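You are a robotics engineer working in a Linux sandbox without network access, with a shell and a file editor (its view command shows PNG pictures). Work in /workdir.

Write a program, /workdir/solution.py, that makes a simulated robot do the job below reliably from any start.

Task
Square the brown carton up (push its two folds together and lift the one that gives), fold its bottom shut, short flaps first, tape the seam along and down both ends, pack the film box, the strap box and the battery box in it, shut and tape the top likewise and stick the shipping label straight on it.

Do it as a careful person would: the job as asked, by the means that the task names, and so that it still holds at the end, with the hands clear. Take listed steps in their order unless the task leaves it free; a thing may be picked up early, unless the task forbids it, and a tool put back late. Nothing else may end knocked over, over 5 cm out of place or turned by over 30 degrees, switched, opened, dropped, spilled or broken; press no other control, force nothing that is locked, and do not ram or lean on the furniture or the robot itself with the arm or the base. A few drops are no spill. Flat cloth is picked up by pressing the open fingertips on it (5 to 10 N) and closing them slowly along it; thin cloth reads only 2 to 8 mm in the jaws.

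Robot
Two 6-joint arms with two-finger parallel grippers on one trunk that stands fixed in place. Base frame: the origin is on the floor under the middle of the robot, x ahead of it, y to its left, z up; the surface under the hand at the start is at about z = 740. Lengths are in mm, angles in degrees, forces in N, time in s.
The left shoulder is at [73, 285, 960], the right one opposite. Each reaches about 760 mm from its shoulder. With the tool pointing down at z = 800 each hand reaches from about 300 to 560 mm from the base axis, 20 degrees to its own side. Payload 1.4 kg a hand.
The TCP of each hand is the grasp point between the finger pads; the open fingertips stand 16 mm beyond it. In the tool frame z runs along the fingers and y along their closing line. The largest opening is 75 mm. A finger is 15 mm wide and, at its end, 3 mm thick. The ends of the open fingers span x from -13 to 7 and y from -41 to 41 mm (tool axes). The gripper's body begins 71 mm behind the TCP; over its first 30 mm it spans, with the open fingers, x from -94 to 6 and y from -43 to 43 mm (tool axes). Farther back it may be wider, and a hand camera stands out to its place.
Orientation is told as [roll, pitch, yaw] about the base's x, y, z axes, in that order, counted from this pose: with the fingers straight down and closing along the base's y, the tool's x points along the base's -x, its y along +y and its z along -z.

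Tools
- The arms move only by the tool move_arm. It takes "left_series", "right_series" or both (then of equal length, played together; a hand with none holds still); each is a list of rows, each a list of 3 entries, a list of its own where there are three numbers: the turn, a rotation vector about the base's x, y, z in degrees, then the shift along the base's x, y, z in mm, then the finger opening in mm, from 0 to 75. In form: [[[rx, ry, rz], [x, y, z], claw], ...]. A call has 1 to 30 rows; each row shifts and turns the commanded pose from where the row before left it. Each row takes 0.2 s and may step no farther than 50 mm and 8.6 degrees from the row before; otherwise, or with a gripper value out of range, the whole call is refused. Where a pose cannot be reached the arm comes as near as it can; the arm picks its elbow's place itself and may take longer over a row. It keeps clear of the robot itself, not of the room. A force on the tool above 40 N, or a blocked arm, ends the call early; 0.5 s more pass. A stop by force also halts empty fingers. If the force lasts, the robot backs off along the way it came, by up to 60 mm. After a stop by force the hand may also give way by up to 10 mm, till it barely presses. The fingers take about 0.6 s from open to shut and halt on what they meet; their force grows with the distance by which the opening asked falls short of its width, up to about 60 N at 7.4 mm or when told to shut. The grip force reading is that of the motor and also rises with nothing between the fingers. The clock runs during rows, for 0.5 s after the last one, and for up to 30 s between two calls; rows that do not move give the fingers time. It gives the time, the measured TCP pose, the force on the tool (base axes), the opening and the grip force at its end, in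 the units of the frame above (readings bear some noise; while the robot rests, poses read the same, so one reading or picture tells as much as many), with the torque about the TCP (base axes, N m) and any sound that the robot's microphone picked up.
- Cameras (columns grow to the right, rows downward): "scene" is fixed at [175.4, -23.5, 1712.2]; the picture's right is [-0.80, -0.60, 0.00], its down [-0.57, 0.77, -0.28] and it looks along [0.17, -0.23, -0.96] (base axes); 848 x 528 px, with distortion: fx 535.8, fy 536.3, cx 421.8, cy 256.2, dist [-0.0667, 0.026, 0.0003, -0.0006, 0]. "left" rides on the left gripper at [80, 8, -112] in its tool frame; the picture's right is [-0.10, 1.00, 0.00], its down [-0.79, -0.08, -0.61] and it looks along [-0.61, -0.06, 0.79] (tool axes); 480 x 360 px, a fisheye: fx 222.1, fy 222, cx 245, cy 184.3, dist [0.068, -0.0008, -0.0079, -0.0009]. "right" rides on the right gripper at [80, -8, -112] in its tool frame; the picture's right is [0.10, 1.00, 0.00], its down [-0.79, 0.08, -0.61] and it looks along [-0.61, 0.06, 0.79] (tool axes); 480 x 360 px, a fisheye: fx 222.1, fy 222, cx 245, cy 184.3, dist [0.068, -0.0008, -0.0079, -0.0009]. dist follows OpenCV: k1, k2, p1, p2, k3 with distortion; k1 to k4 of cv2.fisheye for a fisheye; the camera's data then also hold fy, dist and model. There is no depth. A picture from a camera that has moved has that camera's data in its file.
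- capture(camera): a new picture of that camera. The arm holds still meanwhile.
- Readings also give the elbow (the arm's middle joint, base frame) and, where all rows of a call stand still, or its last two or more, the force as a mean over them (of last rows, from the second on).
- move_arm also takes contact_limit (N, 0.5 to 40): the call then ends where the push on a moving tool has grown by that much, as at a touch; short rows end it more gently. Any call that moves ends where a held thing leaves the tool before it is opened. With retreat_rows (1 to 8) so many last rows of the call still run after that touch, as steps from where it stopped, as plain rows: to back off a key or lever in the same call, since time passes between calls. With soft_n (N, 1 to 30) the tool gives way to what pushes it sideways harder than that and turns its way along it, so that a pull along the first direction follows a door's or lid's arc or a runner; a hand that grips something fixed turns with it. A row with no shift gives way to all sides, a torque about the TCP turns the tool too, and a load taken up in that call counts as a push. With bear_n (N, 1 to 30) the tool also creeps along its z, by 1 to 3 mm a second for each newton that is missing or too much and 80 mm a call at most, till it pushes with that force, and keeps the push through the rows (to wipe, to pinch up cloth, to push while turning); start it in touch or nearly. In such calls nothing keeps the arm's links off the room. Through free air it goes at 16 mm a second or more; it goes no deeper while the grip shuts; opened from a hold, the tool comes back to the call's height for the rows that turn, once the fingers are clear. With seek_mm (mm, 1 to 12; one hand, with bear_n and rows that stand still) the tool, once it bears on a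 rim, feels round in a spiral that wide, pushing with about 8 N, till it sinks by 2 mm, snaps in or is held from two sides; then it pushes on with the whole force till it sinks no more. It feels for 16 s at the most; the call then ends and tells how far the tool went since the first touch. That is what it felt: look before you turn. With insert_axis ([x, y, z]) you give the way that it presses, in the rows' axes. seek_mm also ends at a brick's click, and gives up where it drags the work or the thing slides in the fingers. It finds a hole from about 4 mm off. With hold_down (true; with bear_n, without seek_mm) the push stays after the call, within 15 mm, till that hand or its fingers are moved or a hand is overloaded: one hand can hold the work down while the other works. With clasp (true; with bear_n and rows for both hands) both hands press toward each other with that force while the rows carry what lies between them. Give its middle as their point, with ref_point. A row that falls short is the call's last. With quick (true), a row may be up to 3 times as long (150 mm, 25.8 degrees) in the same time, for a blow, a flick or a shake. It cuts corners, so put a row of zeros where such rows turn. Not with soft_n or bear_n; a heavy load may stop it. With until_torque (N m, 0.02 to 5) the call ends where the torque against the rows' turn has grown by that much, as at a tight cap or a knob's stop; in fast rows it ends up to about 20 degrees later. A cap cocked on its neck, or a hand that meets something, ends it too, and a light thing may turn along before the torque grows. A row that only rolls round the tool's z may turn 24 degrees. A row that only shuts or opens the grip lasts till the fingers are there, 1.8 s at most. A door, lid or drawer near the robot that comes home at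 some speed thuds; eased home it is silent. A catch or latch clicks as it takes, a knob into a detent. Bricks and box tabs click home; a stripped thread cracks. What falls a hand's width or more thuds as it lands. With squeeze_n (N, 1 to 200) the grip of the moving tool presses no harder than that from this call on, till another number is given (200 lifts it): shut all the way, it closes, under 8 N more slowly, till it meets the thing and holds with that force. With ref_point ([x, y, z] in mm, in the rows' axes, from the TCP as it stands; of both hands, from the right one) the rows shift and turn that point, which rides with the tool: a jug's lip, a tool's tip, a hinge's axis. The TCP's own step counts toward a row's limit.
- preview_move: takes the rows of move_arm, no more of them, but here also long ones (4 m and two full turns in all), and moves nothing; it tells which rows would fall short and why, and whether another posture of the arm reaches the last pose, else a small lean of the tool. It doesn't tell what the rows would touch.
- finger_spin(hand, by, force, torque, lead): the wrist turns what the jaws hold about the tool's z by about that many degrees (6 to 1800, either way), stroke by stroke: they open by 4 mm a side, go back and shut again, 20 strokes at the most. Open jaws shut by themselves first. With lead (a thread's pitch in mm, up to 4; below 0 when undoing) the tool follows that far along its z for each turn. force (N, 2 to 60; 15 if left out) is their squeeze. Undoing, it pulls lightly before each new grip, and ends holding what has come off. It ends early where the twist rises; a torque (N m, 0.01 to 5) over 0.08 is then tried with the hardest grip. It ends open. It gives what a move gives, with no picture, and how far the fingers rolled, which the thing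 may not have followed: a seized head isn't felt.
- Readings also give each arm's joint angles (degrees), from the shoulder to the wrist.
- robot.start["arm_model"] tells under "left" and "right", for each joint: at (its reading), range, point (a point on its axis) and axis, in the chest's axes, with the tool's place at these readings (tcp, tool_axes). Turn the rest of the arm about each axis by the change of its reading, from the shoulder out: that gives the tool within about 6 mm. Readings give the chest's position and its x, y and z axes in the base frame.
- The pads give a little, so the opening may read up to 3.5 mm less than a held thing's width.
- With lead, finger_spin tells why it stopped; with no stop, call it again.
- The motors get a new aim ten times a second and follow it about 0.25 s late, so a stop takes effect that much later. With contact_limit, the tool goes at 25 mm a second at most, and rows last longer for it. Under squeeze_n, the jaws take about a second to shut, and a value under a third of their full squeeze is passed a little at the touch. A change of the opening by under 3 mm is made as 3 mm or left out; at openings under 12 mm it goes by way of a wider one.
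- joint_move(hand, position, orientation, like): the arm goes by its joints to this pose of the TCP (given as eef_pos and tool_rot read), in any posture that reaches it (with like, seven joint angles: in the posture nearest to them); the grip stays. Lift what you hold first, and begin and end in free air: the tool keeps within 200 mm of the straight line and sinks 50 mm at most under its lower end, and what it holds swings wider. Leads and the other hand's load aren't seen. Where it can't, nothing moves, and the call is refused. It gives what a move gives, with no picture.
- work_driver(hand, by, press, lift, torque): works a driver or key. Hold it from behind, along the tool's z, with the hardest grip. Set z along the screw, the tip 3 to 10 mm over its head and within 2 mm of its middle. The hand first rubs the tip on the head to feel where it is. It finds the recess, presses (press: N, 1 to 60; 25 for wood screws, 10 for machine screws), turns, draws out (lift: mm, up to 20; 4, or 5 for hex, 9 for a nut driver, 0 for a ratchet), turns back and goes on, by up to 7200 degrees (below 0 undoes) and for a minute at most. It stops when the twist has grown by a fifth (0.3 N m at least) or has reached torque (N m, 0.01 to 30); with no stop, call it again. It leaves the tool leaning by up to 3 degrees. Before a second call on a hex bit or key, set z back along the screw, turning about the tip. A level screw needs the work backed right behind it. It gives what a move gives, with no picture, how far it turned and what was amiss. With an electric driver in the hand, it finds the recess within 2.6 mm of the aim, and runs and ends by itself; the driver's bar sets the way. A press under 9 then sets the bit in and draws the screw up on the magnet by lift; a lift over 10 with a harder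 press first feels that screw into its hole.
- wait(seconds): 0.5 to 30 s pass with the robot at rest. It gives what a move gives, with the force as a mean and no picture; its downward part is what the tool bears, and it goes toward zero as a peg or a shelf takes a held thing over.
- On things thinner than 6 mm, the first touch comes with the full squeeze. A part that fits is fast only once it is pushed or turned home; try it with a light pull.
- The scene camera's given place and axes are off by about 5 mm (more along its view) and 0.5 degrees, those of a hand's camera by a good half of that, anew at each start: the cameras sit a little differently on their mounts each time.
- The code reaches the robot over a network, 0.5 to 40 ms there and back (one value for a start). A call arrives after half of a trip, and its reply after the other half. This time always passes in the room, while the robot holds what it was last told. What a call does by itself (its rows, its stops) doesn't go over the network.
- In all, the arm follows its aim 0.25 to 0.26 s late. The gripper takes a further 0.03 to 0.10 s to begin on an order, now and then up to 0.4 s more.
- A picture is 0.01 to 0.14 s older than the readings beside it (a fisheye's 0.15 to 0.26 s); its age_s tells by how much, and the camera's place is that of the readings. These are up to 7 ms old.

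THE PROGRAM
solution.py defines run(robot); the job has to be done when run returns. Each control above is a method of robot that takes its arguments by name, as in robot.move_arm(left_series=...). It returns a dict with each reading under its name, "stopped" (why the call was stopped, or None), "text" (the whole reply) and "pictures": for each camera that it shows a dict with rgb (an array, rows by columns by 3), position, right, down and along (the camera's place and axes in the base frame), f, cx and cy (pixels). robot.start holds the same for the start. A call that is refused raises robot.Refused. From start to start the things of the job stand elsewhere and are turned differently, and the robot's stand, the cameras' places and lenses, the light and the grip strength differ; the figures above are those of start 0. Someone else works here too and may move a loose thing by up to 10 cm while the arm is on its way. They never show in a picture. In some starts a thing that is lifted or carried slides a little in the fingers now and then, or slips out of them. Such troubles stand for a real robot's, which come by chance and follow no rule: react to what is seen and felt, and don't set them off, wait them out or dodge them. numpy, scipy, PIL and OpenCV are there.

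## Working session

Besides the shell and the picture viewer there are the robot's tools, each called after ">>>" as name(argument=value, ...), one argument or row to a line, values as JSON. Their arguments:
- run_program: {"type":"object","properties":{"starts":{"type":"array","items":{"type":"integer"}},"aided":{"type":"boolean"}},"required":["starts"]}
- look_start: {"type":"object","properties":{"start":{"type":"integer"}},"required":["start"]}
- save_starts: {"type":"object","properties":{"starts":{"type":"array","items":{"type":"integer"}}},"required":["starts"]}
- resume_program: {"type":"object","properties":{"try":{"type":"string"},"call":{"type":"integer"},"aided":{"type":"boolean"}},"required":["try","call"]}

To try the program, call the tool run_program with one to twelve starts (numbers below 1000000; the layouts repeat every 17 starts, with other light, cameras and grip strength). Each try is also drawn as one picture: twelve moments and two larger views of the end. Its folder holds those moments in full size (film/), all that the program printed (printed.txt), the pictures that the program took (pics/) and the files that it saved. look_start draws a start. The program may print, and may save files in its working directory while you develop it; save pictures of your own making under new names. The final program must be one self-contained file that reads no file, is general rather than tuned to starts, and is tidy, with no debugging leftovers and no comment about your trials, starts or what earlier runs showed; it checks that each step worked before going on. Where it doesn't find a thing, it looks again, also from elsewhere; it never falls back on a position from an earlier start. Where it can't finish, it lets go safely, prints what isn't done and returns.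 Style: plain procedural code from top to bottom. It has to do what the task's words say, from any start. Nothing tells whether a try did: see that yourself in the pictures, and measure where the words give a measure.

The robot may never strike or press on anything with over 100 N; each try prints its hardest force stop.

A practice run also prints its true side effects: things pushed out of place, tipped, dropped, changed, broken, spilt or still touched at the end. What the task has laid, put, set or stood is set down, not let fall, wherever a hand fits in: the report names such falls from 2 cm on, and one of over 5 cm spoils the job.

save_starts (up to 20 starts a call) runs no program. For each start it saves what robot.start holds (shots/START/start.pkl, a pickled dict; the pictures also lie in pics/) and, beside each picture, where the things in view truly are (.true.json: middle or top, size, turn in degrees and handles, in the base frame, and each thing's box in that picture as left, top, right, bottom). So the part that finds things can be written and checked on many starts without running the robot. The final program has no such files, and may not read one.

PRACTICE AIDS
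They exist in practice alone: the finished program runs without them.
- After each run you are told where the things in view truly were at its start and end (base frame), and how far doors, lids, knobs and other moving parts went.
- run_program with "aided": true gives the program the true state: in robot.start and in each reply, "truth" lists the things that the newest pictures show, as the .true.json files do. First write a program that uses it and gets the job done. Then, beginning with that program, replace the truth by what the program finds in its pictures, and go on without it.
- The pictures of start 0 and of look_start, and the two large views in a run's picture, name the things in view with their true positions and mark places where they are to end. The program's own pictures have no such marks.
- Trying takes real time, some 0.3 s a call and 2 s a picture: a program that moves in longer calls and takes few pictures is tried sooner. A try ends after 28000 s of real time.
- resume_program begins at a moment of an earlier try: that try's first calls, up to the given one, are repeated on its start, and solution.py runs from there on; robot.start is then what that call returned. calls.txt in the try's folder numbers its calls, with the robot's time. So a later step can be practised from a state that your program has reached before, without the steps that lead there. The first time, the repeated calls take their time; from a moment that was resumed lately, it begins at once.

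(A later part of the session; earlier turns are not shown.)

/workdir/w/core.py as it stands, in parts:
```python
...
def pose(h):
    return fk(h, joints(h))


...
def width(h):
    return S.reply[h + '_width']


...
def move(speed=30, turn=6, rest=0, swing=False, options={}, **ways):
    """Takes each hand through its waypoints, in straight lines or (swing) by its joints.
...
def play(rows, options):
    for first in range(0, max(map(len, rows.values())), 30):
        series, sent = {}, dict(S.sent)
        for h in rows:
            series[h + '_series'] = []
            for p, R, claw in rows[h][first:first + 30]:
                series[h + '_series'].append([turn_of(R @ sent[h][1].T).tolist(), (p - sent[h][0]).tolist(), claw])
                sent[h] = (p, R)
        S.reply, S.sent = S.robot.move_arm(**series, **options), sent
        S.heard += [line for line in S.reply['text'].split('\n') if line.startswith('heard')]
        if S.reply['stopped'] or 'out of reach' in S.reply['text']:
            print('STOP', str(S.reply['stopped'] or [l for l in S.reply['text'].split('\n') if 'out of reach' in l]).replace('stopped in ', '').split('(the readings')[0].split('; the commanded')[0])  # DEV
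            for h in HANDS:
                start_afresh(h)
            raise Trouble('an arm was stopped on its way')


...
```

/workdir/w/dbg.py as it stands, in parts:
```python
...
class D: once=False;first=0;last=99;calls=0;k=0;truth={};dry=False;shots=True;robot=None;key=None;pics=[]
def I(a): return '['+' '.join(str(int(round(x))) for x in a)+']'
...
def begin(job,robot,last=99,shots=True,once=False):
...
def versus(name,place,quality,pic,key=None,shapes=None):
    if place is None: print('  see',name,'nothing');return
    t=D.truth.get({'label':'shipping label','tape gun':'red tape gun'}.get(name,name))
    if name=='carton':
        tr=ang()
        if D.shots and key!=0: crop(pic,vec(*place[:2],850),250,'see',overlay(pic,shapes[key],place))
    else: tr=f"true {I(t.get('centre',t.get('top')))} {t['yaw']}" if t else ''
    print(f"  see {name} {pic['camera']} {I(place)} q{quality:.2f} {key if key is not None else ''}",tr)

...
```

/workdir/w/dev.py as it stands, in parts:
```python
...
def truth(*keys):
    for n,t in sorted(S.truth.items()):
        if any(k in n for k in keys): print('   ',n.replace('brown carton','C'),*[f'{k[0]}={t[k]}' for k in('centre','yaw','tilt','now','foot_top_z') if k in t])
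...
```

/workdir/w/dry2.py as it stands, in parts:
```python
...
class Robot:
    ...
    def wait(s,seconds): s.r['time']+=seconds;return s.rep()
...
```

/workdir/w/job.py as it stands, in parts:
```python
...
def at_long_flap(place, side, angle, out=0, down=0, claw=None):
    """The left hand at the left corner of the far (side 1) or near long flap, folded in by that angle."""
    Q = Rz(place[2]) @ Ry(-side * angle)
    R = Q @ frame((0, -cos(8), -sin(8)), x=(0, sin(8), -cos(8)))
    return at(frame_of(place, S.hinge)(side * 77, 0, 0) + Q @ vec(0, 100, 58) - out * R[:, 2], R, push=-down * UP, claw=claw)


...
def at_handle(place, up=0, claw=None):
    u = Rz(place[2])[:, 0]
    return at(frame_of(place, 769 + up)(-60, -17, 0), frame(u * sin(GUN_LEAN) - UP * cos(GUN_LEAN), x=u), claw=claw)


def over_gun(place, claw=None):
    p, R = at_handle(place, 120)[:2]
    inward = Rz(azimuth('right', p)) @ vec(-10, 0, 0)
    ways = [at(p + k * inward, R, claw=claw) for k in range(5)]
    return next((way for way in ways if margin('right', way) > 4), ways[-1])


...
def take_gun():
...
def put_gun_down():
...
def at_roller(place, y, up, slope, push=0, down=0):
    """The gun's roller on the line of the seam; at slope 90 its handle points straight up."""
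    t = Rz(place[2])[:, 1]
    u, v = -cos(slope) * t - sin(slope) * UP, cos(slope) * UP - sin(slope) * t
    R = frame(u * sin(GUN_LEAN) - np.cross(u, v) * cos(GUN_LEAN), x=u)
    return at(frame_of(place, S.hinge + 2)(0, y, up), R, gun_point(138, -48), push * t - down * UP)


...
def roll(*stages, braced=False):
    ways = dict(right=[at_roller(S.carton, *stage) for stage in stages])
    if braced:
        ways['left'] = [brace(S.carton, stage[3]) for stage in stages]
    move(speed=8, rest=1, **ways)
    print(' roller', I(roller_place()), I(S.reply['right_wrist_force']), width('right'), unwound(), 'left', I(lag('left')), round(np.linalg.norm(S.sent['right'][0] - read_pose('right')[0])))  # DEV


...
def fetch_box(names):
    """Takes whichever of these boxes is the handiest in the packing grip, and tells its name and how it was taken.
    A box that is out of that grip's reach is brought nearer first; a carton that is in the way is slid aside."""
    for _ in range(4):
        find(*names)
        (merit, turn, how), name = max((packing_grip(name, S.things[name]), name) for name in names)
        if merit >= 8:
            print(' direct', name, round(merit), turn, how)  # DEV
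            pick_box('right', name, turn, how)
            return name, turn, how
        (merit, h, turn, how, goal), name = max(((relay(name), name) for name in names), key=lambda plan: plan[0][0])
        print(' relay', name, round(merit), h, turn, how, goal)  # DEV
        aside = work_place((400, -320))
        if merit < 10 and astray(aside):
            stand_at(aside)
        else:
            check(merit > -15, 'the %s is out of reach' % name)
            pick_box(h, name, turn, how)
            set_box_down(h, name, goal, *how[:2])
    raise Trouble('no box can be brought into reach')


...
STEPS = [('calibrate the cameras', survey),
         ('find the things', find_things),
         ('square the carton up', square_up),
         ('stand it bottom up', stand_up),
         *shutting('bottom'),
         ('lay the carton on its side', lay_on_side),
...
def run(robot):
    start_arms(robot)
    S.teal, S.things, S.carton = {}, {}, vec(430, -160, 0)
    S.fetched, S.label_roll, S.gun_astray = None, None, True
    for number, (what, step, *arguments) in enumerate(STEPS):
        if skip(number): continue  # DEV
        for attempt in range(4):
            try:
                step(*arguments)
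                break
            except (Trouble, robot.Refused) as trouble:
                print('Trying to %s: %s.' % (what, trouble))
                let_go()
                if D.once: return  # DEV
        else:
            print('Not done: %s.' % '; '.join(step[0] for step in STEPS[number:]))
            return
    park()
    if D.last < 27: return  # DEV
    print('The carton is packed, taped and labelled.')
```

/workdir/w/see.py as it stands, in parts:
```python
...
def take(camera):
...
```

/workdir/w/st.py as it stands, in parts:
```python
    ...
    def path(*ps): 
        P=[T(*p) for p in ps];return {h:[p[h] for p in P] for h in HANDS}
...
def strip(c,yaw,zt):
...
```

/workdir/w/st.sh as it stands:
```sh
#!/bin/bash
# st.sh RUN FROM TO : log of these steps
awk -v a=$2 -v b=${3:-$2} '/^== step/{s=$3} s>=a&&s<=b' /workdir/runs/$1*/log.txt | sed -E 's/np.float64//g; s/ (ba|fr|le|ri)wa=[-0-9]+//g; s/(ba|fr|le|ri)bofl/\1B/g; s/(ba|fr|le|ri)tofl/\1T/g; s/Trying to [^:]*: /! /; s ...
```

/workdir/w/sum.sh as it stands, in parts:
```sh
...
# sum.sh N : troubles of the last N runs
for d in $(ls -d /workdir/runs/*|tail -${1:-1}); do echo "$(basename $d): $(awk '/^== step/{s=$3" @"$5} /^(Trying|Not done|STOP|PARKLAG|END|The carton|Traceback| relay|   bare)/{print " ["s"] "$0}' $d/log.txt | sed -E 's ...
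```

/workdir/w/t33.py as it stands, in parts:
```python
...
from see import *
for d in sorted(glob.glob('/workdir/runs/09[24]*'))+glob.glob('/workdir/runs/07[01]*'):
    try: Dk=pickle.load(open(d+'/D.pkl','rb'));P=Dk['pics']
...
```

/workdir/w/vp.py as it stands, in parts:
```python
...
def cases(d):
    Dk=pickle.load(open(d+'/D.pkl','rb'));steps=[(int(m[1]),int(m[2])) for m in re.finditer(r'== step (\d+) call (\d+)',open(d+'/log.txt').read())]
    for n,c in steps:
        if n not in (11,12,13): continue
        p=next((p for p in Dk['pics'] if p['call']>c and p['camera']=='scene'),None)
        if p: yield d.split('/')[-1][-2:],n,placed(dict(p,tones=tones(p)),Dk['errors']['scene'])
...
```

```bash
cd /workdir/w; cat > sum.py <<'E'
"""sum.py RUNPREFIX : compact troubles per run"""
import sys,glob,re,os
for d in sorted(glob.glob('/workdir/runs/'+sys.argv[1]+'*')):
    f=d+'/log.txt'
    if not os.path.exists(f): f=d+'/printed.txt'
    o=[];s=''
    for l in open(f):
        l=l.strip()
        if l.startswith('== step'): w=l.split();s=w[2]+'@'+w[4];continue
        m=None
        if l.startswith('Trying'):
            m='!'+l.split(': ',1)[1][:-1]
            if f.endswith('printed.txt'): m=l[10:-1]
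            if 'an arm was stopped' in m and s: m=None
        elif l.startswith('STOP'):
            m=('L' if 'left hand' in l else 'R')+('-slip' if 'held thing' in l else '-blocked' if 'blocked' in l else '-body' if "robot's body" in l else '-reach' if 'out of reach' in l else l[4:40])
            if s.startswith('3@') and m=='R-slip' or s.startswith('2@') and m=='R-blocked': m=None
        elif l.startswith('Not done'): m='FAILED'
        elif l.startswith('The carton is'): m='DONE';s=''
        elif l.startswith('Traceback'): m='CRASH'
        if m:
            m=m.replace('the ','').replace(' is ',' ').replace(' has ',' ')
            if o and o[-1][:2]==[s,m]: o[-1][2]+=1
            else: o.append([s,m,1])
    k=int(d.split('start')[-1]);t='';last=None
    for s,m,n in o: t+=(f' [{s}]' if s!=last and s else '')+' '+m+(f'x{n}' if n>1 else '');last=s
    print(f'{k}(L{k%17}):{t}')
E
python3 sum.py 099
```

```text
59(L8): [13@319] !strap box not in fingers [18@448] !it jamsx3 DONE
60(L9): [0@0] !carton moved [13@355] R-reach DONE
61(L10): [0@0] !carton moved [7@207] !carton moved [12@416] L-blockedx2 [14@495] !film box not in fingers L-reach [16@620] L-blocked [24@840] !tape gun movedx4 FAILED
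62(L11): [10@268] !tape does not stick on wall DONE
63(L12): [13@343] !strap box moved DONE
64(L13): [16@400] L-blocked [18@445] !it jamsx4 FAILED
65(L14): [0@0] !carton moved [15@406] R-bodyx4 FAILED
66(L15): [7@172] !tape gun lies askew [13@364] !strap box not in fingers [22@618] !it not turned [25@704] !label movedx4 FAILED
67(L16): [9@219] !it not turned [15@400] !battery box not in fingers [20@542] !tape does not stick on seam [23@650] !tape does not stick on seam DONE
73(L5): [14@347] R-slipx3 [23@643] R-slip !tape gun slipped out !tape gun movedx3 FAILED
74(L6): [7@169] R-reach [10@245] R-slip !tape gun slipped out !tape gun moved !tape gun nowhere to be seenx2 FAILED
87(L2): [16@422] L-blockedx2 DONE
```

```bash
cd /workdir/runs; for d in 099*; do echo "${d#099_start}: $(awk '/^== step/{s=$3} (s==11||s==12)&&/^  P/{i++; if(i<=6 && $4!="") {match($0,/theta.*Fy/); printf "%s | ", substr($0,RSTART+6,RLENGTH-9)}}' $d/log.txt | sed -E 's/ mid//g; s/ grip / /g')" | cut -c1-260; done | head -8
```

```text
59: 0 [432 -184 867] [45 12] [43 -3] | 67 [458 -175 890] [41 7] [44 -1] | 90 [451 -176 823] [41 5] [44 1] | 90 [453 -176 820] [15 -28] [-12 -40] | 151 [447 -176 842] [10 -32] [-11 -34] | 180 [438 -174 792] [11 -28] [-10 -36] | 
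60: 0 [400 -186 867] [46 3] [45 0] |  | 90 [446 -184 818] [41 -6] [43 -7] | 90 [447 -182 820] [11 -30] [-11 -44] | 151 [425 -182 840] [2 -28] [-16 -40] | 180 [419 -180 792] [-1 -23] [-20 -35] | 
61: 0 [440 -232 868] [55 3] [51 -4] | 78 [472 -228 883] [46 -8] [46 -9] | 90 [471 -229 818] [45 -9] [45 -9] | 90 [467 -208 820] [13 -40] [-9 -49] | 159 [463 -227 838] [-3 -37] [-15 -39] | 180 [459 -227 792] [-2 -33] [-16 -38] | 
62: 0 [362 -167 867] [7 7] [2 1] | 0 [412 -178 868] [11 7] [6 2] | 0 [433 -182 868] [27 -25] [8 1] | 0 [430 -182 867] [48 8] [46 -1] | 71 [456 -182 888] [43 4] [45 0] | 90 [450 -181 818] [41 2] [44 3] | 
63: 0 [428 -284 867] [46 14] [44 1] |  |  | 90 [451 -285 824] [10 -35] [-4 -36] | 152 [448 -285 842] [4 -35] [-7 -34] | 180 [443 -284 793] [-6 -32] [-8 -34] | 
64: 0 [406 -263 868] [53 8] [50 -1] | 73 [443 -260 884] [49 0] [48 -5] | 90 [438 -262 818] [49 -2] [47 -5] | 90 [438 -256 820] [16 -36] [-11 -47] | 156 [428 -258 836] [6 -36] [-13 -41] | 180 [422 -258 792] [4 -33] [-13 -38] | 
65: 0 [390 -181 867] [36 3] [25 6] |  | 90 [419 -178 818] [42 10] [45 20] | 90 [420 -172 819] [9 -20] [-4 -25] | 157 [398 -174 834] [20 -25] [7 -35] | -180 [390 -174 792] [22 -31] [6 -41] | 
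66: 0 [450 -174 866] [45 4] [41 -5] | 105 [454 -182 878] [52 -1] [48 -5] | 105 [456 -181 828] [33 5] [36 1] | 90 [444 -176 820] [5 -30] [-8 -37] | -161 [440 -180 824] [-5 -40] [-5 -46] | -180 [458 -182 792] [-1 -46] [-5 -39] | 
```

```bash
cd /workdir/w; N=8 W=150 ./st.sh 099_start74 10;  N=9 W=150 ./st.sh 099_start73 23; N=40 W=130 X="scene" ./st.sh 099_start73 14; cd ../runs; sed -n 255,264p 099_start74/calls.txt | tr '\n' ';'; echo; sed -n 653,664p 099_start73/calls.txt | tr '\n' ';'; ls 099_start74/film
```

```text
== step 10 call 245 t 535.2
  scene [410 -212 5] q0.91 standing  [494 -213 866] 95.0 90
  see tape gun right [417 -616 12] q0.76  true [423 -620 769] 11.0
 r tip[364 -642 751] err[-1 2 -2][0 0 0] F[0 0 4] w22.0
STOP row 8 (right hand): the held thing left the tool
! the tape gun has slipped out.
  see tape gun scene [384 -504 58] q0.22  
  see tape gun right [384 -501 57] q0.21  true [389 -507 767] 78.0
== step 23 call 643 t 1379.1
  scene [416 -180 3] q0.89 standing  [492 -174 792] -87.0 90
  see tape gun right [421 -611 12] q0.83  true [416 -611 769] 12.0
 r tip[369 -641 753] err[-1 -1 0][-1 0 0] F[0 0 4] w21.7
STOP row 7 (right hand): the held thing left the tool
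! the tape gun has slipped out.
  see tape gun scene [322 -578 110] q0.36  true [317 -580 767] 128.0
  see tape gun right [320 -574 109] q0.26  true [317 -580 767] 128.0
  see tape gun left [316 -570 114] q0.44  true [317 -580 767] 128.0
== step 14 call 347 t 722.9
 relay film box -99 None None None None
clasp {'left': (-25, 55), 'right': (-20, 55)} [89 62]
  P [427 -193 801] 0 theta 180 mid [424 -188 792] grip [3 -13] [-12 -7] Fy [12 -15]
  P [409 -278 801] 0 theta 180 mid [411 -272 793] grip [3 -12] [-12 -7] Fy [19 -5]
  P [400 -320 801] 0 theta 179 mid [404 -312 794] grip [1 -12] [-11 -8] Fy [21 -4]
    carried  baB=90 frB=90 leB=90 riB=90 [327 -313 793] 88.0 89
 relay film box 23 right 180 (50, 0, 0) [450. -90. 180.]
  see film box right [635 -97 2] q0.72  true [631 -93 759] 2.0
 r tip[643 -95 768] err[-4 2 3][0 0 0] F[2 0 2] w75.0
STOP row 6 (right hand): the held thing left the tool
! an arm was stopped on its way.
 relay film box 23 right 180 (50, 0, 0) [450. -90. 180.]
  see film box right [635 -95 -2] q0.73  true [630 -93 759] -2.0
 r tip[646 -92 768] err[-1 4 3][0 0 0] F[1 0 3] w75.0
 r tip[647 -94 811] err[0 2 -4][0 0 0] F[0 0 -5] w55.2
STOP row 5 (right hand): the held thing left the tool
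! an arm was stopped on its way.
 relay film box 23 right 180 (50, 0, 0) [450. -90. 180.]
  see film box right [635 -86 0] q0.73  true [631 -84 759] -1.0
 r tip[645 -82 766] err[-2 4 1][0 0 0] F[0 1 3] w75.0
STOP row 6 (right hand): the held thing left the tool
! an arm was stopped on its way.
 relay film box 23 right 180 (50, 0, 0) [450. -90. 180.]
  see film box right [638 -80 0] q0.74  true [633 -78 759] -1.0
 r tip[649 -77 768] err[-1 3 3][0 0 0] F[1 1 2] w75.0
 r tip[650 -78 811] err[0 2 -3][0 0 0] F[-1 -1 -5] w55.2
 direct film box 30 180 (0, 0, 0)
  see film box right [449 -91 -1] q0.76  true [446 -88 759] -1.0
 r tip[449 -89 759] err[0 2 0][0 0 0] F[2 0 2] w75.0
 r tip[444 -91 805] err[-5 0 -4][-1 1 0] F[-1 -2 -4] w55.5
 r tip[438 -316 769] err[-3 2 -4][1 0 0] F[0 0 2] w55.5
    in  baB=90 frB=90 leB=90 riB=90 [327 -314 792] 88.0 90
  see film box right [438 -316 88] q0.78  true [436 -314 767] 88.0
   berth [444 -315 88]
255 557.4 s move_arm;256 560.7 s move_arm;257 562.3 s move_arm;258 562.3 s capture;259 568.5 s move_arm;260 570.7 s move_arm;261 571.5 s joint_move;262 572.3 s joint_move;263 575.4 s move_arm;264 576.8 s move_arm;
653 1400.5 s move_arm;654 1403.8 s move_arm;655 1405.5 s move_arm;656 1405.5 s capture;657 1411.7 s move_arm;658 1414.3 s move_arm;659 1415.0 s joint_move;660 1415.8 s joint_move;661 1418.7 s move_arm;662 1420.0 s move_arm;663 1421.4 s move_arm;664 1422.8 s move_arm;00_0s.png
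01_66s.png
02_114s.png
03_216s.png
04_297s.png
05_367s.png
06_442s.png
07_507s.png
08_562s.png
09_651s.png
10_730s.png
11_769s.png
```

```bash
cd /workdir/w; cat > t35.py <<'E'
import job,dbg
from job import *
def rel(tag):
    take('scene');t=D.truth.get('red tape gun');p,R=pose('right')
    print(tag,'w',width('right'),'gf',S.reply['right_grasp_force'],t and (I((vec(*t['centre'])-p)@R),t['yaw'],t.get('tilt')),'F',I(S.reply['right_wrist_force']))
def test():
    S.hinge=917;S.carton=vec(410,-212,3)
    for k in range(3):
        take_gun()
        move(speed=15, right=[at_handle(S.things['tape gun'], 60), over_gun(S.things['tape gun'])]);rel('up')
        wait(11)
        goal=at_roller(S.carton,-190,60,100)
        if k==0:
            a,b=ik('right',*S.aim['right'][:2])[0],ik('right',*goal[:2])[0];print(I(a),I(b))
            for t in (.2,.4,.6,.8,1): move(swing=True,right=at(*fk('right',a+(b-a)*t)));rel(t)
        else: move(swing=True,right=goal);rel('swung')
        wait(3);rel('later')
        put_gun_down()
def run(robot):
    job.STEPS[2:]=[('test',test)];dbg.begin(job,robot,99,True,True)
E
cat > ../solution.py <<'E'
import sys; sys.path.insert(0,'/workdir/w')
from t35 import run
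E
```

```text
(no output)
```

>>> run_program(
  starts=[73,74,57],
  aided=true,
)

```text
start 73: the program ran to its end; ended at 160 s after 95 calls; force stops 0; side effects: none; picture: runs/100_start73/film.png
truly, at the start (base frame, mm): brown carton middle [360.0, -220.0, 742.0], turned -78.0 degrees; film box middle [563.0, -100.0, 759.0], turned -13.0 degrees; brown carton inside top [316.0, -230.0, 818.0], turned -78.0 degrees; strap box middle [355.0, -21.0, 760.0], turned -143.0 degrees; battery box middle [267.0, 148.0, 755.0], turned -52.0 degrees; shipping label middle [496.0, 157.0, 815.0], turned -104.0 degrees; brown carton left bottom flap middle [270.0, -204.0, 748.0], turned to 0.0 degrees (shut 90.0, open 0.0); brown carton front bottom flap middle [273.0, -239.0, 742.0], turned to 0.0 degrees (shut 90.0, open 0.0); brown carton left wall middle [353.0, -186.0, 748.0], turned to 2.0 degrees (shut 90.0, open 0.0); brown carton back bottom flap middle [305.0, -385.0, 751.0], turned to 0.0 degrees (shut 90.0, open 0.0); brown carton back wall middle [392.0, -367.0, 751.0], turned to 178.0 degrees (shut 90.0, open 0.0); brown carton left top flap middle [436.0, -168.0, 748.0], turned to 0.0 degrees (shut 90.0, open 0.0); brown carton front top flap middle [447.0, -202.0, 742.0], turned to 0.0 degrees (shut 90.0, open 0.0); brown carton back top flap middle [478.0, -348.0, 751.0], turned to 0.0 degrees (shut 90.0, open 0.0); label feeder middle [521.0, 151.0, 777.0], turned -104.0 degrees; red tape gun middle [414.0, -616.0, 769.0], turned 10.0 degrees
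truly, at the end (base frame, mm): brown carton middle [360.0, -220.0, 742.0], turned -78.0 degrees; film box middle [563.0, -100.0, 759.0], turned -13.0 degrees; brown carton inside top [316.0, -230.0, 818.0], turned -78.0 degrees; strap box middle [355.0, -21.0, 760.0], turned -143.0 degrees; battery box middle [267.0, 148.0, 755.0], turned -52.0 degrees; shipping label middle [496.0, 157.0, 815.0], turned -104.0 degrees
truly, parts that move: brown carton left bottom flap turns from 90 (shut) to 0 (open) degrees: 0 at the start, 0 to 0 on the way, 0 at the end; brown carton front bottom flap turns from 90 (shut) to 0 (open) degrees: 0 at the start, 0 to 0 on the way, 0 at the end; brown carton left wall turns from 90 (shut) to 0 (open) degrees: 2 at the start, 2 to 2 on the way, 2 at the end; brown carton back bottom flap turns from 90 (shut) to 0 (open) degrees: 0 at the start, 0 to 0 on the way, 0 at the end; brown carton back wall turns from 90 (shut) to 0 (open) degrees: 178 at the start, 178 to 178 on the way, 178 at the end; brown carton left top flap turns from 90 (shut) to 0 (open) degrees: 0 at the start, 0 to 0 on the way, 0 at the end; brown carton front top flap turns from 90 (shut) to 0 (open) degrees: 0 at the start, 0 to 0 on the way, 0 at the end; brown carton back top flap turns from 90 (shut) to 0 (open) degrees: 0 at the start, 0 to 0 on the way, 0 at the end

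start 74: the program ran to its end; ended at 147 s after 85 calls; force stops 0; side effects: none; picture: runs/100_start74/film.png
truly, at the start (base frame, mm): film box middle [585.0, -34.0, 759.0], turned -140.0 degrees; brown carton inside top [355.0, -205.0, 818.0], turned -90.0 degrees; strap box middle [379.0, -10.0, 760.0], turned -82.0 degrees; battery box middle [251.0, 42.0, 755.0], turned 142.0 degrees; shipping label middle [505.0, 100.0, 815.0], turned -90.0 degrees; brown carton back wall middle [400.0, -355.0, 751.0], turned to 178.0 degrees (shut 90.0, open 0.0); brown carton back bottom flap middle [311.0, -355.0, 751.0], turned to 0.0 degrees (shut 90.0, open 0.0); brown carton front bottom flap middle [311.0, -205.0, 742.0], turned to 0.0 degrees (shut 90.0, open 0.0); brown carton left wall middle [400.0, -170.0, 748.0], turned to 2.0 degrees (shut 90.0, open 0.0); brown carton back top flap middle [489.0, -355.0, 751.0], turned to 0.0 degrees (shut 90.0, open 0.0); brown carton left bottom flap middle [315.0, -170.0, 748.0], turned to 0.0 degrees (shut 90.0, open 0.0); brown carton front top flap middle [489.0, -205.0, 742.0], turned to 0.0 degrees (shut 90.0, open 0.0); brown carton left top flap middle [485.0, -170.0, 748.0], turned to 0.0 degrees (shut 90.0, open 0.0); label feeder middle [531.0, 100.0, 777.0], turned -90.0 degrees; red tape gun middle [414.0, -616.0, 769.0], turned 10.0 degrees; carton leaflet middle [779.0, -280.0, 873.0], turned -90.0 degrees
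truly, at the end (base frame, mm): film box middle [585.0, -34.0, 759.0], turned -140.0 degrees; brown carton inside top [355.0, -205.0, 818.0], turned -90.0 degrees; strap box middle [379.0, -10.0, 760.0], turned -82.0 degrees; battery box middle [251.0, 42.0, 755.0], turned 142.0 degrees; shipping label middle [505.0, 100.0, 815.0], turned -90.0 degrees
truly, parts that move: brown carton back wall turns from 90 (shut) to 0 (open) degrees: 178 at the start, 178 to 178 on the way, 178 at the end; brown carton back bottom flap turns from 90 (shut) to 0 (open) degrees: 0 at the start, 0 to 0 on the way, 0 at the end; brown carton front bottom flap turns from 90 (shut) to 0 (open) degrees: 0 at the start, 0 to 0 on the way, 0 at the end; brown carton left wall turns from 90 (shut) to 0 (open) degrees: 2 at the start, 2 to 2 on the way, 2 at the end; brown carton back top flap turns from 90 (shut) to 0 (open) degrees: 0 at the start, 0 to 0 on the way, 0 at the end; brown carton left bottom flap turns from 90 (shut) to 0 (open) degrees: 0 at the start, 0 to 0 on the way, 0 at the end; brown carton front top flap turns from 90 (shut) to 0 (open) degrees: 0 at the start, 0 to 0 on the way, 0 at the end; brown carton left top flap turns from 90 (shut) to 0 (open) degrees: 0 at the start, 0 to 0 on the way, 0 at the end

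start 57: the program ran to its end; ended at 245 s after 122 calls; force stops 0; side effects: none; picture: runs/100_start57/film.png
truly, at the start (base frame, mm): brown carton middle [400.0, -205.0, 742.0], turned -90.0 degrees; film box middle [585.0, -34.0, 759.0], turned -140.0 degrees; brown carton inside top [355.0, -205.0, 818.0], turned -90.0 degrees; strap box middle [379.0, -10.0, 760.0], turned -82.0 degrees; battery box middle [251.0, 42.0, 755.0], turned 142.0 degrees; shipping label middle [505.0, 100.0, 815.0], turned -90.0 degrees; brown carton back bottom flap middle [311.0, -355.0, 751.0], turned to 0.0 degrees (shut 90.0, open 0.0); brown carton front bottom flap middle [311.0, -205.0, 742.0], turned to 0.0 degrees (shut 90.0, open 0.0); brown carton left bottom flap middle [315.0, -170.0, 748.0], turned to 0.0 degrees (shut 90.0, open 0.0); brown carton back wall middle [400.0, -355.0, 751.0], turned to 178.0 degrees (shut 90.0, open 0.0); brown carton left wall middle [400.0, -170.0, 748.0], turned to 2.0 degrees (shut 90.0, open 0.0); brown carton back top flap middle [489.0, -355.0, 751.0], turned to 0.0 degrees (shut 90.0, open 0.0); brown carton front top flap middle [489.0, -205.0, 742.0], turned to 0.0 degrees (shut 90.0, open 0.0); brown carton left top flap middle [485.0, -170.0, 748.0], turned to 0.0 degrees (shut 90.0, open 0.0); label feeder middle [531.0, 100.0, 777.0], turned -90.0 degrees; red tape gun middle [414.0, -616.0, 769.0], turned 10.0 degrees
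truly, at the end (base frame, mm): brown carton middle [400.0, -205.0, 742.0], turned -90.0 degrees; film box middle [585.0, -34.0, 759.0], turned -140.0 degrees; brown carton inside top [355.0, -205.0, 818.0], turned -90.0 degrees; strap box middle [379.0, -10.0, 760.0], turned -82.0 degrees; battery box middle [251.0, 42.0, 755.0], turned 142.0 degrees; shipping label middle [505.0, 100.0, 815.0], turned -90.0 degrees
truly, parts that move: brown carton back bottom flap turns from 90 (shut) to 0 (open) degrees: 0 at the start, 0 to 0 on the way, 0 at the end; brown carton front bottom flap turns from 90 (shut) to 0 (open) degrees: 0 at the start, 0 to 0 on the way, 0 at the end; brown carton left bottom flap turns from 90 (shut) to 0 (open) degrees: 0 at the start, 0 to 0 on the way, 0 at the end; brown carton back wall turns from 90 (shut) to 0 (open) degrees: 178 at the start, 178 to 178 on the way, 178 at the end; brown carton left wall turns from 90 (shut) to 0 (open) degrees: 2 at the start, 2 to 2 on the way, 2 at the end; brown carton back top flap turns from 90 (shut) to 0 (open) degrees: 0 at the start, 0 to 0 on the way, 0 at the end; brown carton front top flap turns from 90 (shut) to 0 (open) degrees: 0 at the start, 0 to 0 on the way, 0 at the end; brown carton left top flap turns from 90 (shut) to 0 (open) degrees: 0 at the start, 0 to 0 on the way, 0 at the end
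```

```bash
cd /workdir/w; for s in 73 74 57; do N=26 X="see|tip" ./st.sh 100_start$s 2; done
```

```text
== step 2 call 53 t 84.5
up w 21.7 gf 51.8 ('[54 -20 16]', 10.0, 1) F [-1 0 -8]
[-58 34 84 57 79 114] [-40 -10 100 23 48 -2]
0.2 w 21.7 gf 52.2 ('[56 -21 14]', 37.0, 19) F [6 -9 -4]
0.4 w 21.7 gf 52.1 ('[59 -21 12]', 63.0, 39) F [5 -7 0]
0.6 w 21.7 gf 52.0 ('[60 -19 12]', 82.0, 59) F [4 -6 0]
0.8 w 21.7 gf 52.0 ('[61 -17 11]', 94.0, 77) F [4 -6 0]
1 w 21.7 gf 52.4 ('[60 -16 11]', 85.0, 91) F [3 -4 1]
later w 21.7 gf 51.9 ('[60 -16 11]', 84.0, 91) F [3 -4 0]
STOP row 7 (right hand): the held thing left the tool
! an arm was stopped on its way.
END t 159.8 calls 95
== step 2 call 53 t 85.9
up w 22.0 gf 55.0 ('[47 -10 43]', 10.0, 14) F [-2 0 -7]
[-60 33 86 54 76 109] [-42 -10 99 21 44 -7]
0.2 w 22.0 gf 55.2 ('[43 -11 43]', 31.0, 21) F [4 -8 -2]
0.4 w 22.0 gf 55.0 ('[41 -14 43]', 52.0, 42) F [5 -8 -2]
0.6 w 22.0 gf 55.3 ('[40 -19 44]', 67.0, 66) F [3 -5 -1]
0.8 w 22.0 gf 55.1 ('[41 -23 43]', 71.0, 88) F [3 -5 0]
1 w 22.0 gf 55.1 ('[46 -26 42]', 33.0, 106) F [4 -5 1]
later w 22.0 gf 54.8 ('[46 -25 42]', 33.0, 106) F [2 -3 0]
STOP ["right hand out of reach, approached as far as the arm can: row 1 (row 1: the arm can't take that pose from this p
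! an arm was stopped on its way.
END t 146.7 calls 85
== step 2 call 53 t 85.2
up w 21.8 gf 55.4 ('[61 -15 19]', 9.0, 0) F [0 0 -8]
[-60 32 87 53 76 109] [-42 -11 99 20 44 -7]
0.2 w 21.8 gf 55.3 ('[58 -11 18]', 37.0, 19) F [3 -8 -3]
0.4 w 21.8 gf 54.9 ('[55 -14 18]', 62.0, 39) F [4 -6 -2]
0.6 w 21.8 gf 54.4 ('[54 -16 19]', 81.0, 59) F [3 -7 1]
0.8 w 21.8 gf 54.7 ('[54 -20 18]', 94.0, 77) F [3 -5 1]
1 w 21.8 gf 55.1 ('[57 -21 18]', 84.0, 92) F [3 -4 2]
later w 21.8 gf 55.1 ('[57 -20 18]', 84.0, 91) F [4 -4 1]
up w 21.8 gf 55.0 ('[64 -14 18]', 10.0, 0) F [0 0 -8]
swung w 21.8 gf 55.1 ('[59 -22 17]', 88.0, 91) F [2 -5 1]
later w 21.8 gf 54.7 ('[59 -21 17]', 88.0, 91) F [3 -4 0]
up w 21.8 gf 55.0 ('[65 -14 16]', 9.0, 0) F [1 1 -7]
swung w 21.8 gf 54.8 ('[60 -21 16]', 88.0, 91) F [3 -4 1]
later w 21.8 gf 54.7 ('[62 -21 15]', 88.0, 91) F [3 -4 0]
The carton is packed, taped and labelled.
END t 244.6 calls 122
```

```bash
cd /workdir; ls; ls w; wc -l w/core.py w/see.py w/job.py; cat w/mk.sh; cat w/build.py
```

```text
pics
runs
shots
solution.py
start0
w
M.pkl
__pycache__
a.png
b.png
build.py
clear.py
core.py
core_old.py
core_v1.py
dbg.py
dev.py
dry.py
dry2.py
dry4.sh
ed.py
err.pkl
final.py
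gun.pkl
job.py
job_v1.py
job_v2.py
job_v3.py
job_v4.py
kin.py
last.sh
laststart.pkl
lay.py
lg.sh
lib.py
logs.sh
mk.sh
mont.py
prev.pkl
prev2.pkl
see.py
smoke.py
sol_tape1.py
sol_tape_ok.py
st
st.py
st.sh
st2
st3
stages.py
starts
stiff.pkl
sum.py
sum.sh
t1.py
t10.py
t11.py
t12.py
t13.py
t14.py
t15.py
t16.py
t17.py
t18.py
t19.py
t2.py
t20.py
t21.py
t22.py
t23.py
t24.py
t25.py
t26.py
t27.py
t28.py
t29.py
t3.py
t30.py
t31.py
t32.py
t33.py
t34.py
t35.py
t4.py
t5.py
t6.py
t7.py
t8.py
t9.py
tv.py
vc.py
vp.py
vs.py
vt.py
zoom.py
  328 w/core.py
  289 w/see.py
 1047 w/job.py
 1664 total
#!/bin/bash
# mk.sh LAST [shots]: development solution.py that runs w/job.py up to step LAST
cat > /workdir/solution.py <<X
import sys; sys.path.insert(0,'/workdir/w')
import job,dbg
def run(robot): dbg.begin(job,robot,${1:-99},${2:-True},${3:-False})
X
"""core + see + job -> /workdir/final.py (self-contained)"""
import re,sys
out=[]
for f in ('core.py','see.py','job.py'):
    out.append('\n'.join(l for l in open('/workdir/w/'+f).read().split('\n') if '# DEV' not in l).strip('\n'))
s='\n\n\n'.join(out)+'\n'
open(sys.argv[1] if sys.argv[1:] else '/workdir/w/final.py','w').write(s)
print(len(s.split('\n')),'lines; longest',max(map(len,s.split('\n'))))
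```

```bash
cd /workdir/w; cat core.py
```

```text
from contextlib import suppress
from itertools import chain

import cv2
import numpy as np
from scipy.spatial.transform import Rotation


class State:
    """What the program knows about the robot and the job."""


class Trouble(Exception):
    """Something is not as it should be."""


def check(condition, trouble):
    if not condition:
        raise Trouble(trouble)


S = State()
HANDS = ('left', 'right')
SIDE = {'left': 1, 'right': -1}
TABLE = 740.0


# ------------------------------------------------------------------ geometry
def vec(*a):
    return np.array(a, float)


def unit(v):
    return np.asarray(v, float) / np.linalg.norm(v)


def sin(a):
    return np.sin(np.radians(a))


def cos(a):
    return np.cos(np.radians(a))


def atan(y, x):
    return np.degrees(np.arctan2(y, x))


def turned(v):
    return Rotation.from_rotvec(np.radians(v)).as_matrix()


def turn_of(R):
    return np.degrees(Rotation.from_matrix(R).as_rotvec())


def Rx(a):
    return np.array([[1, 0, 0], [0, cos(a), -sin(a)], [0, sin(a), cos(a)]])


def Ry(a):
    return np.array([[cos(a), 0, sin(a)], [0, 1, 0], [-sin(a), 0, cos(a)]])


def Rz(a):
    return np.array([[cos(a), -sin(a), 0], [sin(a), cos(a), 0], [0, 0, 1]])


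UP = vec(0, 0, 1)
DOWN = np.diag([-1.0, 1, -1])


def rpy(roll, pitch, yaw=0):
    return Rz(yaw) @ Ry(pitch) @ Rx(roll) @ DOWN


def frame(z, x=None, y=None):
    z = unit(z)
    x = np.cross(y, z) if x is None else np.asarray(x, float)
    x = unit(x - z * (x @ z))
    return np.array([x, np.cross(z, x), z]).T


# ------------------------------------------------------------------ the arms
Q_LOW = vec(-148, -88, 2, -88, 2, -118)
Q_HIGH = vec(173, 118, 175, 88, 178, 118)
WRIST = vec(44, 0, 166.3)
UPPER, FORE, BEND = 264.0, np.hypot(245, 60), atan(60, 245)
FLANGE = np.array([[0, 0, 1.0], [0, 1, 0], [-1, 0, 0]])
STIFFNESS = vec(80, 80, 80, 10, 10, 10)
FRICTION = vec(0.36, 1.2, 1.05, 1.05, 1.05, 1.05)
FLEX = 0.35


def arm_model(h, errors=np.zeros(12)):
    """An arm's place, its tilt and its joints' zeros, given how these differ from the drawing."""
    return vec(60, 300 * SIDE[h], 960) + errors[:3], turned(errors[3:6]), errors[6:12]


DRAWING = {h: arm_model(h) for h in HANDS}


def links(h, q, arm=None):
    """Points on the six joints' axes, those axes, and the tool's pose."""
    base, tilt, zeros = arm or S.arm[h]
    s, q = -SIDE[h], q + zeros
    Z = tilt @ Rz(s * q[0])
    shoulder = base + Z @ vec(20, 0, 0)
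    elbow = shoulder + Z @ Ry(q[1]) @ vec(0, 0, UPPER)
    knuckle = elbow + Z @ Ry(q[1] + q[2] - 90) @ vec(245, 0, 60)
    R4 = Z @ Ry(q[1] + q[2] - 90 + q[3])
    wrist = knuckle + 74 * R4[:, 0]
    R = R4 @ Rz(SIDE[h] * (q[4] - 90)) @ Rx(s * q[5]) @ FLANGE
    points = np.array([base, shoulder, elbow, knuckle, wrist, wrist])
    axes = np.array([s * Z[:, 2], Z[:, 1], Z[:, 1], Z[:, 1], SIDE[h] * R4[:, 2], s * R[:, 2]])
    return points, axes, wrist + R @ WRIST, R


def fk(h, q, arm=None):
    return links(h, q, arm)[2:]


def ik(h, p, R):
    """Joint angles for a pose, and how many degrees they keep from their ends."""
    base, tilt, zeros = S.arm[h]
    s = -SIDE[h]
    W = (p - R @ WRIST - base) @ tilt
    a = atan(W[1], W[0])
    local = Rz(-a) @ tilt.T @ R
    d = local[:, 2]
    side = np.degrees(np.arcsin(np.clip(d[1], -1, 1)))
    dip = (atan(-d[2], d[0]) + 120) % 360 - 120
    u, v = np.hypot(W[0], W[1]) - 20 - 74 * cos(dip), W[2] + 74 * sin(dip)
    D = np.hypot(u, v)
    inner = np.degrees(np.arccos(np.clip((UPPER ** 2 + FORE ** 2 - D * D) / (2 * UPPER * FORE), -1, 1)))
    lift = np.degrees(np.arccos(np.clip((UPPER ** 2 + D * D - FORE ** 2) / (2 * UPPER * D), -1, 1)))
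    q2, q3 = atan(u, v) - lift, 180 - inner + BEND
    M = (Ry(dip) @ Rz(side)).T @ local @ FLANGE.T
    q = vec(s * a, q2, q3, dip - (q2 + q3 - 90), 90 + SIDE[h] * side, s * atan(M[2, 1], M[1, 1])) - zeros
    return q, min((q - Q_LOW).min(), (Q_HIGH - q).min(), (UPPER + FORE - D) * 0.8)


def margin(h, way):
    return ik(h, way[0], way[1])[1]


def azimuth(h, p):
    return atan(p[1] - 300 * SIDE[h], p[0] - 60)


def eased(h, way, heading=None):
    """The waypoint, with the fingers leaning outward, or toward the heading, as far as its reach asks."""
    axis = Rz(azimuth(h, way[0]) if heading is None else heading) @ vec(0, -1, 0)
    leaning = [(way[0], turned(axis * a) @ way[1], *way[2:]) for a in range(0, 60, 4)]
    return next((w for w in leaning if margin(h, w) > 4), max(leaning, key=lambda w: margin(h, w)))


def give(h, q, wrench):
    """How far the soft joints yield (degrees) while the tool exerts a wrench about its TCP."""
    points, axes, p, R = links(h, q)
    moments = np.cross((p - points) / 1000, wrench[:3]) + wrench[3:]
    return np.degrees((axes * moments).sum(1) / STIFFNESS)


def read_pose(h):
    return np.array(S.reply[h + '_eef_pos']), rpy(*S.reply[h + '_tool_rot'])


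def pose(h):
    return fk(h, joints(h))


def joints(h):
    return np.array(S.reply[h + '_joint angles'])[[0, 1, 3, 4, 5, 6]]


def width(h):
    return S.reply[h + '_width']


def at(p, R, point=(0, 0, 0), push=(0, 0, 0), claw=None):
    """A waypoint: the tool's point (tool axes) is at p and pushes with that force."""
    arm, push = R @ vec(*point), vec(*push)
    return vec(*p) - arm + FLEX * push, R, np.r_[push, np.cross(arm / 1000, push)], claw


def tip(p, R, push=(0, 0, 0), claw=None, side=0):
    """A waypoint for the fingertips, or with side for one of them."""
    return at(p, R, (0, side, 16), push, claw)


def start_arms(robot):
    S.robot, S.reply, S.arm = robot, robot.start, dict(DRAWING)
    S.sent, S.aim, S.drag, S.claw, S.load, S.last = {}, {}, {}, {}, {}, {}
    S.height, S.heard = 1010, []
    for h in HANDS:
        S.claw[h], S.load[h] = float(np.clip(width(h), 0, 75)), None
        take_reading(h)


def take_reading(h):
    S.sent[h], S.aim[h] = read_pose(h), (*pose(h), np.zeros(6), None)
    S.drag[h], S.last[h] = np.zeros(6), joints(h)


def command(h, q, wrench):
    """The pose to ask for, so that the arm comes to q against its load and its joints' friction."""
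    if S.load[h] is not None:
        weight, centre = S.load[h]
        wrench = wrench + np.r_[weight * UP, np.cross(fk(h, q)[1] @ centre / 1000, weight * UP)]
    q = q + give(h, q, wrench)
    S.drag[h] = np.clip(S.drag[h] + (q - S.last[h]) * 5, -1, 1)
    S.last[h] = q
    q = q + S.drag[h] * FRICTION
    q[2] = max(q[2], BEND + 6)
    return fk(h, np.clip(q, Q_LOW + 0.5, Q_HIGH - 0.5), DRAWING[h])


def start_afresh(h):
    """After a stop the commanded pose is not known exactly, so it is set anew to where the hand is."""
    take_reading(h)
    p, R = command(h, joints(h), np.zeros(6))
    angles = Rotation.from_matrix(R @ DOWN).as_euler('xyz', degrees=True)
    with suppress(S.robot.Refused):
        S.reply = S.robot.joint_move(hand=h, position=p.tolist(), orientation=angles.tolist(), like=S.reply[h + '_joint angles'])
        S.sent[h] = (p, R)


def softness(h, way, direction):
    """By how many mm the hand gives for each newton with which it pushes."""
    q = ik(h, *way[:2])[0]
    return np.linalg.norm(fk(h, q + give(h, q, np.r_[direction, 0, 0, 0]))[0] - fk(h, q)[0])


def rows_needed(a, b, speed, turn):
    far = max(np.linalg.norm(b[0] - a[0]) / speed, np.linalg.norm(turn_of(b[1] @ a[1].T)) / turn)
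    return max(1, int(np.ceil(far - 1e-6)))


def between(a, b, t):
    return a[0] + (b[0] - a[0]) * t, turned(turn_of(b[1] @ a[1].T) * t) @ a[1]


def move(speed=30, turn=6, rest=0, swing=False, options={}, **ways):
    """Takes each hand through its waypoints, in straight lines or (swing) by its joints.
    Speed and turn are per row."""
    ways = {h: [w] if isinstance(w, tuple) else list(w) for h, w in ways.items()}
    rows = {h: [] for h in ways}
    sent = dict(S.sent)
    for k in range(max(map(len, ways.values()))):
        goal = {h: w[min(k, len(w) - 1)] for h, w in ways.items()}
        ends = {h: (ik(h, *S.aim[h][:2])[0], ik(h, *goal[h][:2])[0]) for h in ways}
        n = max(rows_needed(S.aim[h], goal[h], speed, turn) for h in ways)
        if swing:
            n = max([n] + [int(abs(b - a).max() / turn) for a, b in ends.values()])
        for h in ways:
            S.claw[h] = S.claw[h] if goal[h][3] is None else float(goal[h][3])
            if margin(h, goal[h]) < -1: print('UNREACH', h, goal[h][0].round(), ends[h][1].round())  # DEV
        for t in np.arange(1, n + 1) / n:
            step = {}
            for h in ways:
                a, b = ends[h]
                q = a + (b - a) * t if swing else ik(h, *between(S.aim[h], goal[h], t))[0]
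                step[h] = command(h, q, S.aim[h][2] + (goal[h][2] - S.aim[h][2]) * t)
            parts = max(rows_needed(sent[h], step[h], 48, 8.3) for h in ways)
            for h in ways:
                rows[h] += [(*between(sent[h], step[h], (i + 1) / parts), S.claw[h]) for i in range(parts)]
            sent.update(step)
        S.aim.update(goal)
    for h in ways:
        rows[h] += rows[h][-1:] * rest
    play(rows, options)


def play(rows, options):
    for first in range(0, max(map(len, rows.values())), 30):
        series, sent = {}, dict(S.sent)
        for h in rows:
            series[h + '_series'] = []
            for p, R, claw in rows[h][first:first + 30]:
                series[h + '_series'].append([turn_of(R @ sent[h][1].T).tolist(), (p - sent[h][0]).tolist(), claw])
                sent[h] = (p, R)
        S.reply, S.sent = S.robot.move_arm(**series, **options), sent
        S.heard += [line for line in S.reply['text'].split('\n') if line.startswith('heard')]
        if S.reply['stopped'] or 'out of reach' in S.reply['text']:
            print('STOP', str(S.reply['stopped'] or [l for l in S.reply['text'].split('\n') if 'out of reach' in l]).replace('stopped in ', '').split('(the readings')[0].split('; the commanded')[0])  # DEV
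            for h in HANDS:
                start_afresh(h)
            raise Trouble('an arm was stopped on its way')


def raised(h, way):
    return eased(h, (vec(*way[0][:2], max(way[0][2], S.height)), way[1], np.zeros(6), None))


def travel(speed=20, **ways):
    """Up, across above everything on the table, and down to the waypoint."""
    low = {h: raised(h, S.aim[h]) for h in ways if S.aim[h][0][2] < S.height - 5}
    high = {h: (*raised(h, w)[:3], w[3]) for h, w in ways.items()}
    if low:
        move(speed=35, **low)
    move(speed=45, turn=8, swing=True, **high)
    if any(w[0][2] < S.height for w in ways.values()):
        move(speed=speed, **ways)


def grip(rest=2, **claws):
    with suppress(Trouble):
        return move(rest=rest, **{h: (*S.aim[h][:3], claw) for h, claw in claws.items()})
    move(rest=rest, **{h: S.aim[h] for h in claws})


def shifted(h, d, claw=None):
    return S.aim[h][0] + d, S.aim[h][1], np.zeros(6), claw


def wait(seconds):
    S.reply = S.robot.wait(seconds=seconds)


def fingertips(h):
    p, R = pose(h)
    return p + 16 * R[:, 2]


def together(*steps):
    """Turns a row of steps for both hands into each hand's waypoints."""
    return {h: [step[h] for step in steps] for h in steps[0]}
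```

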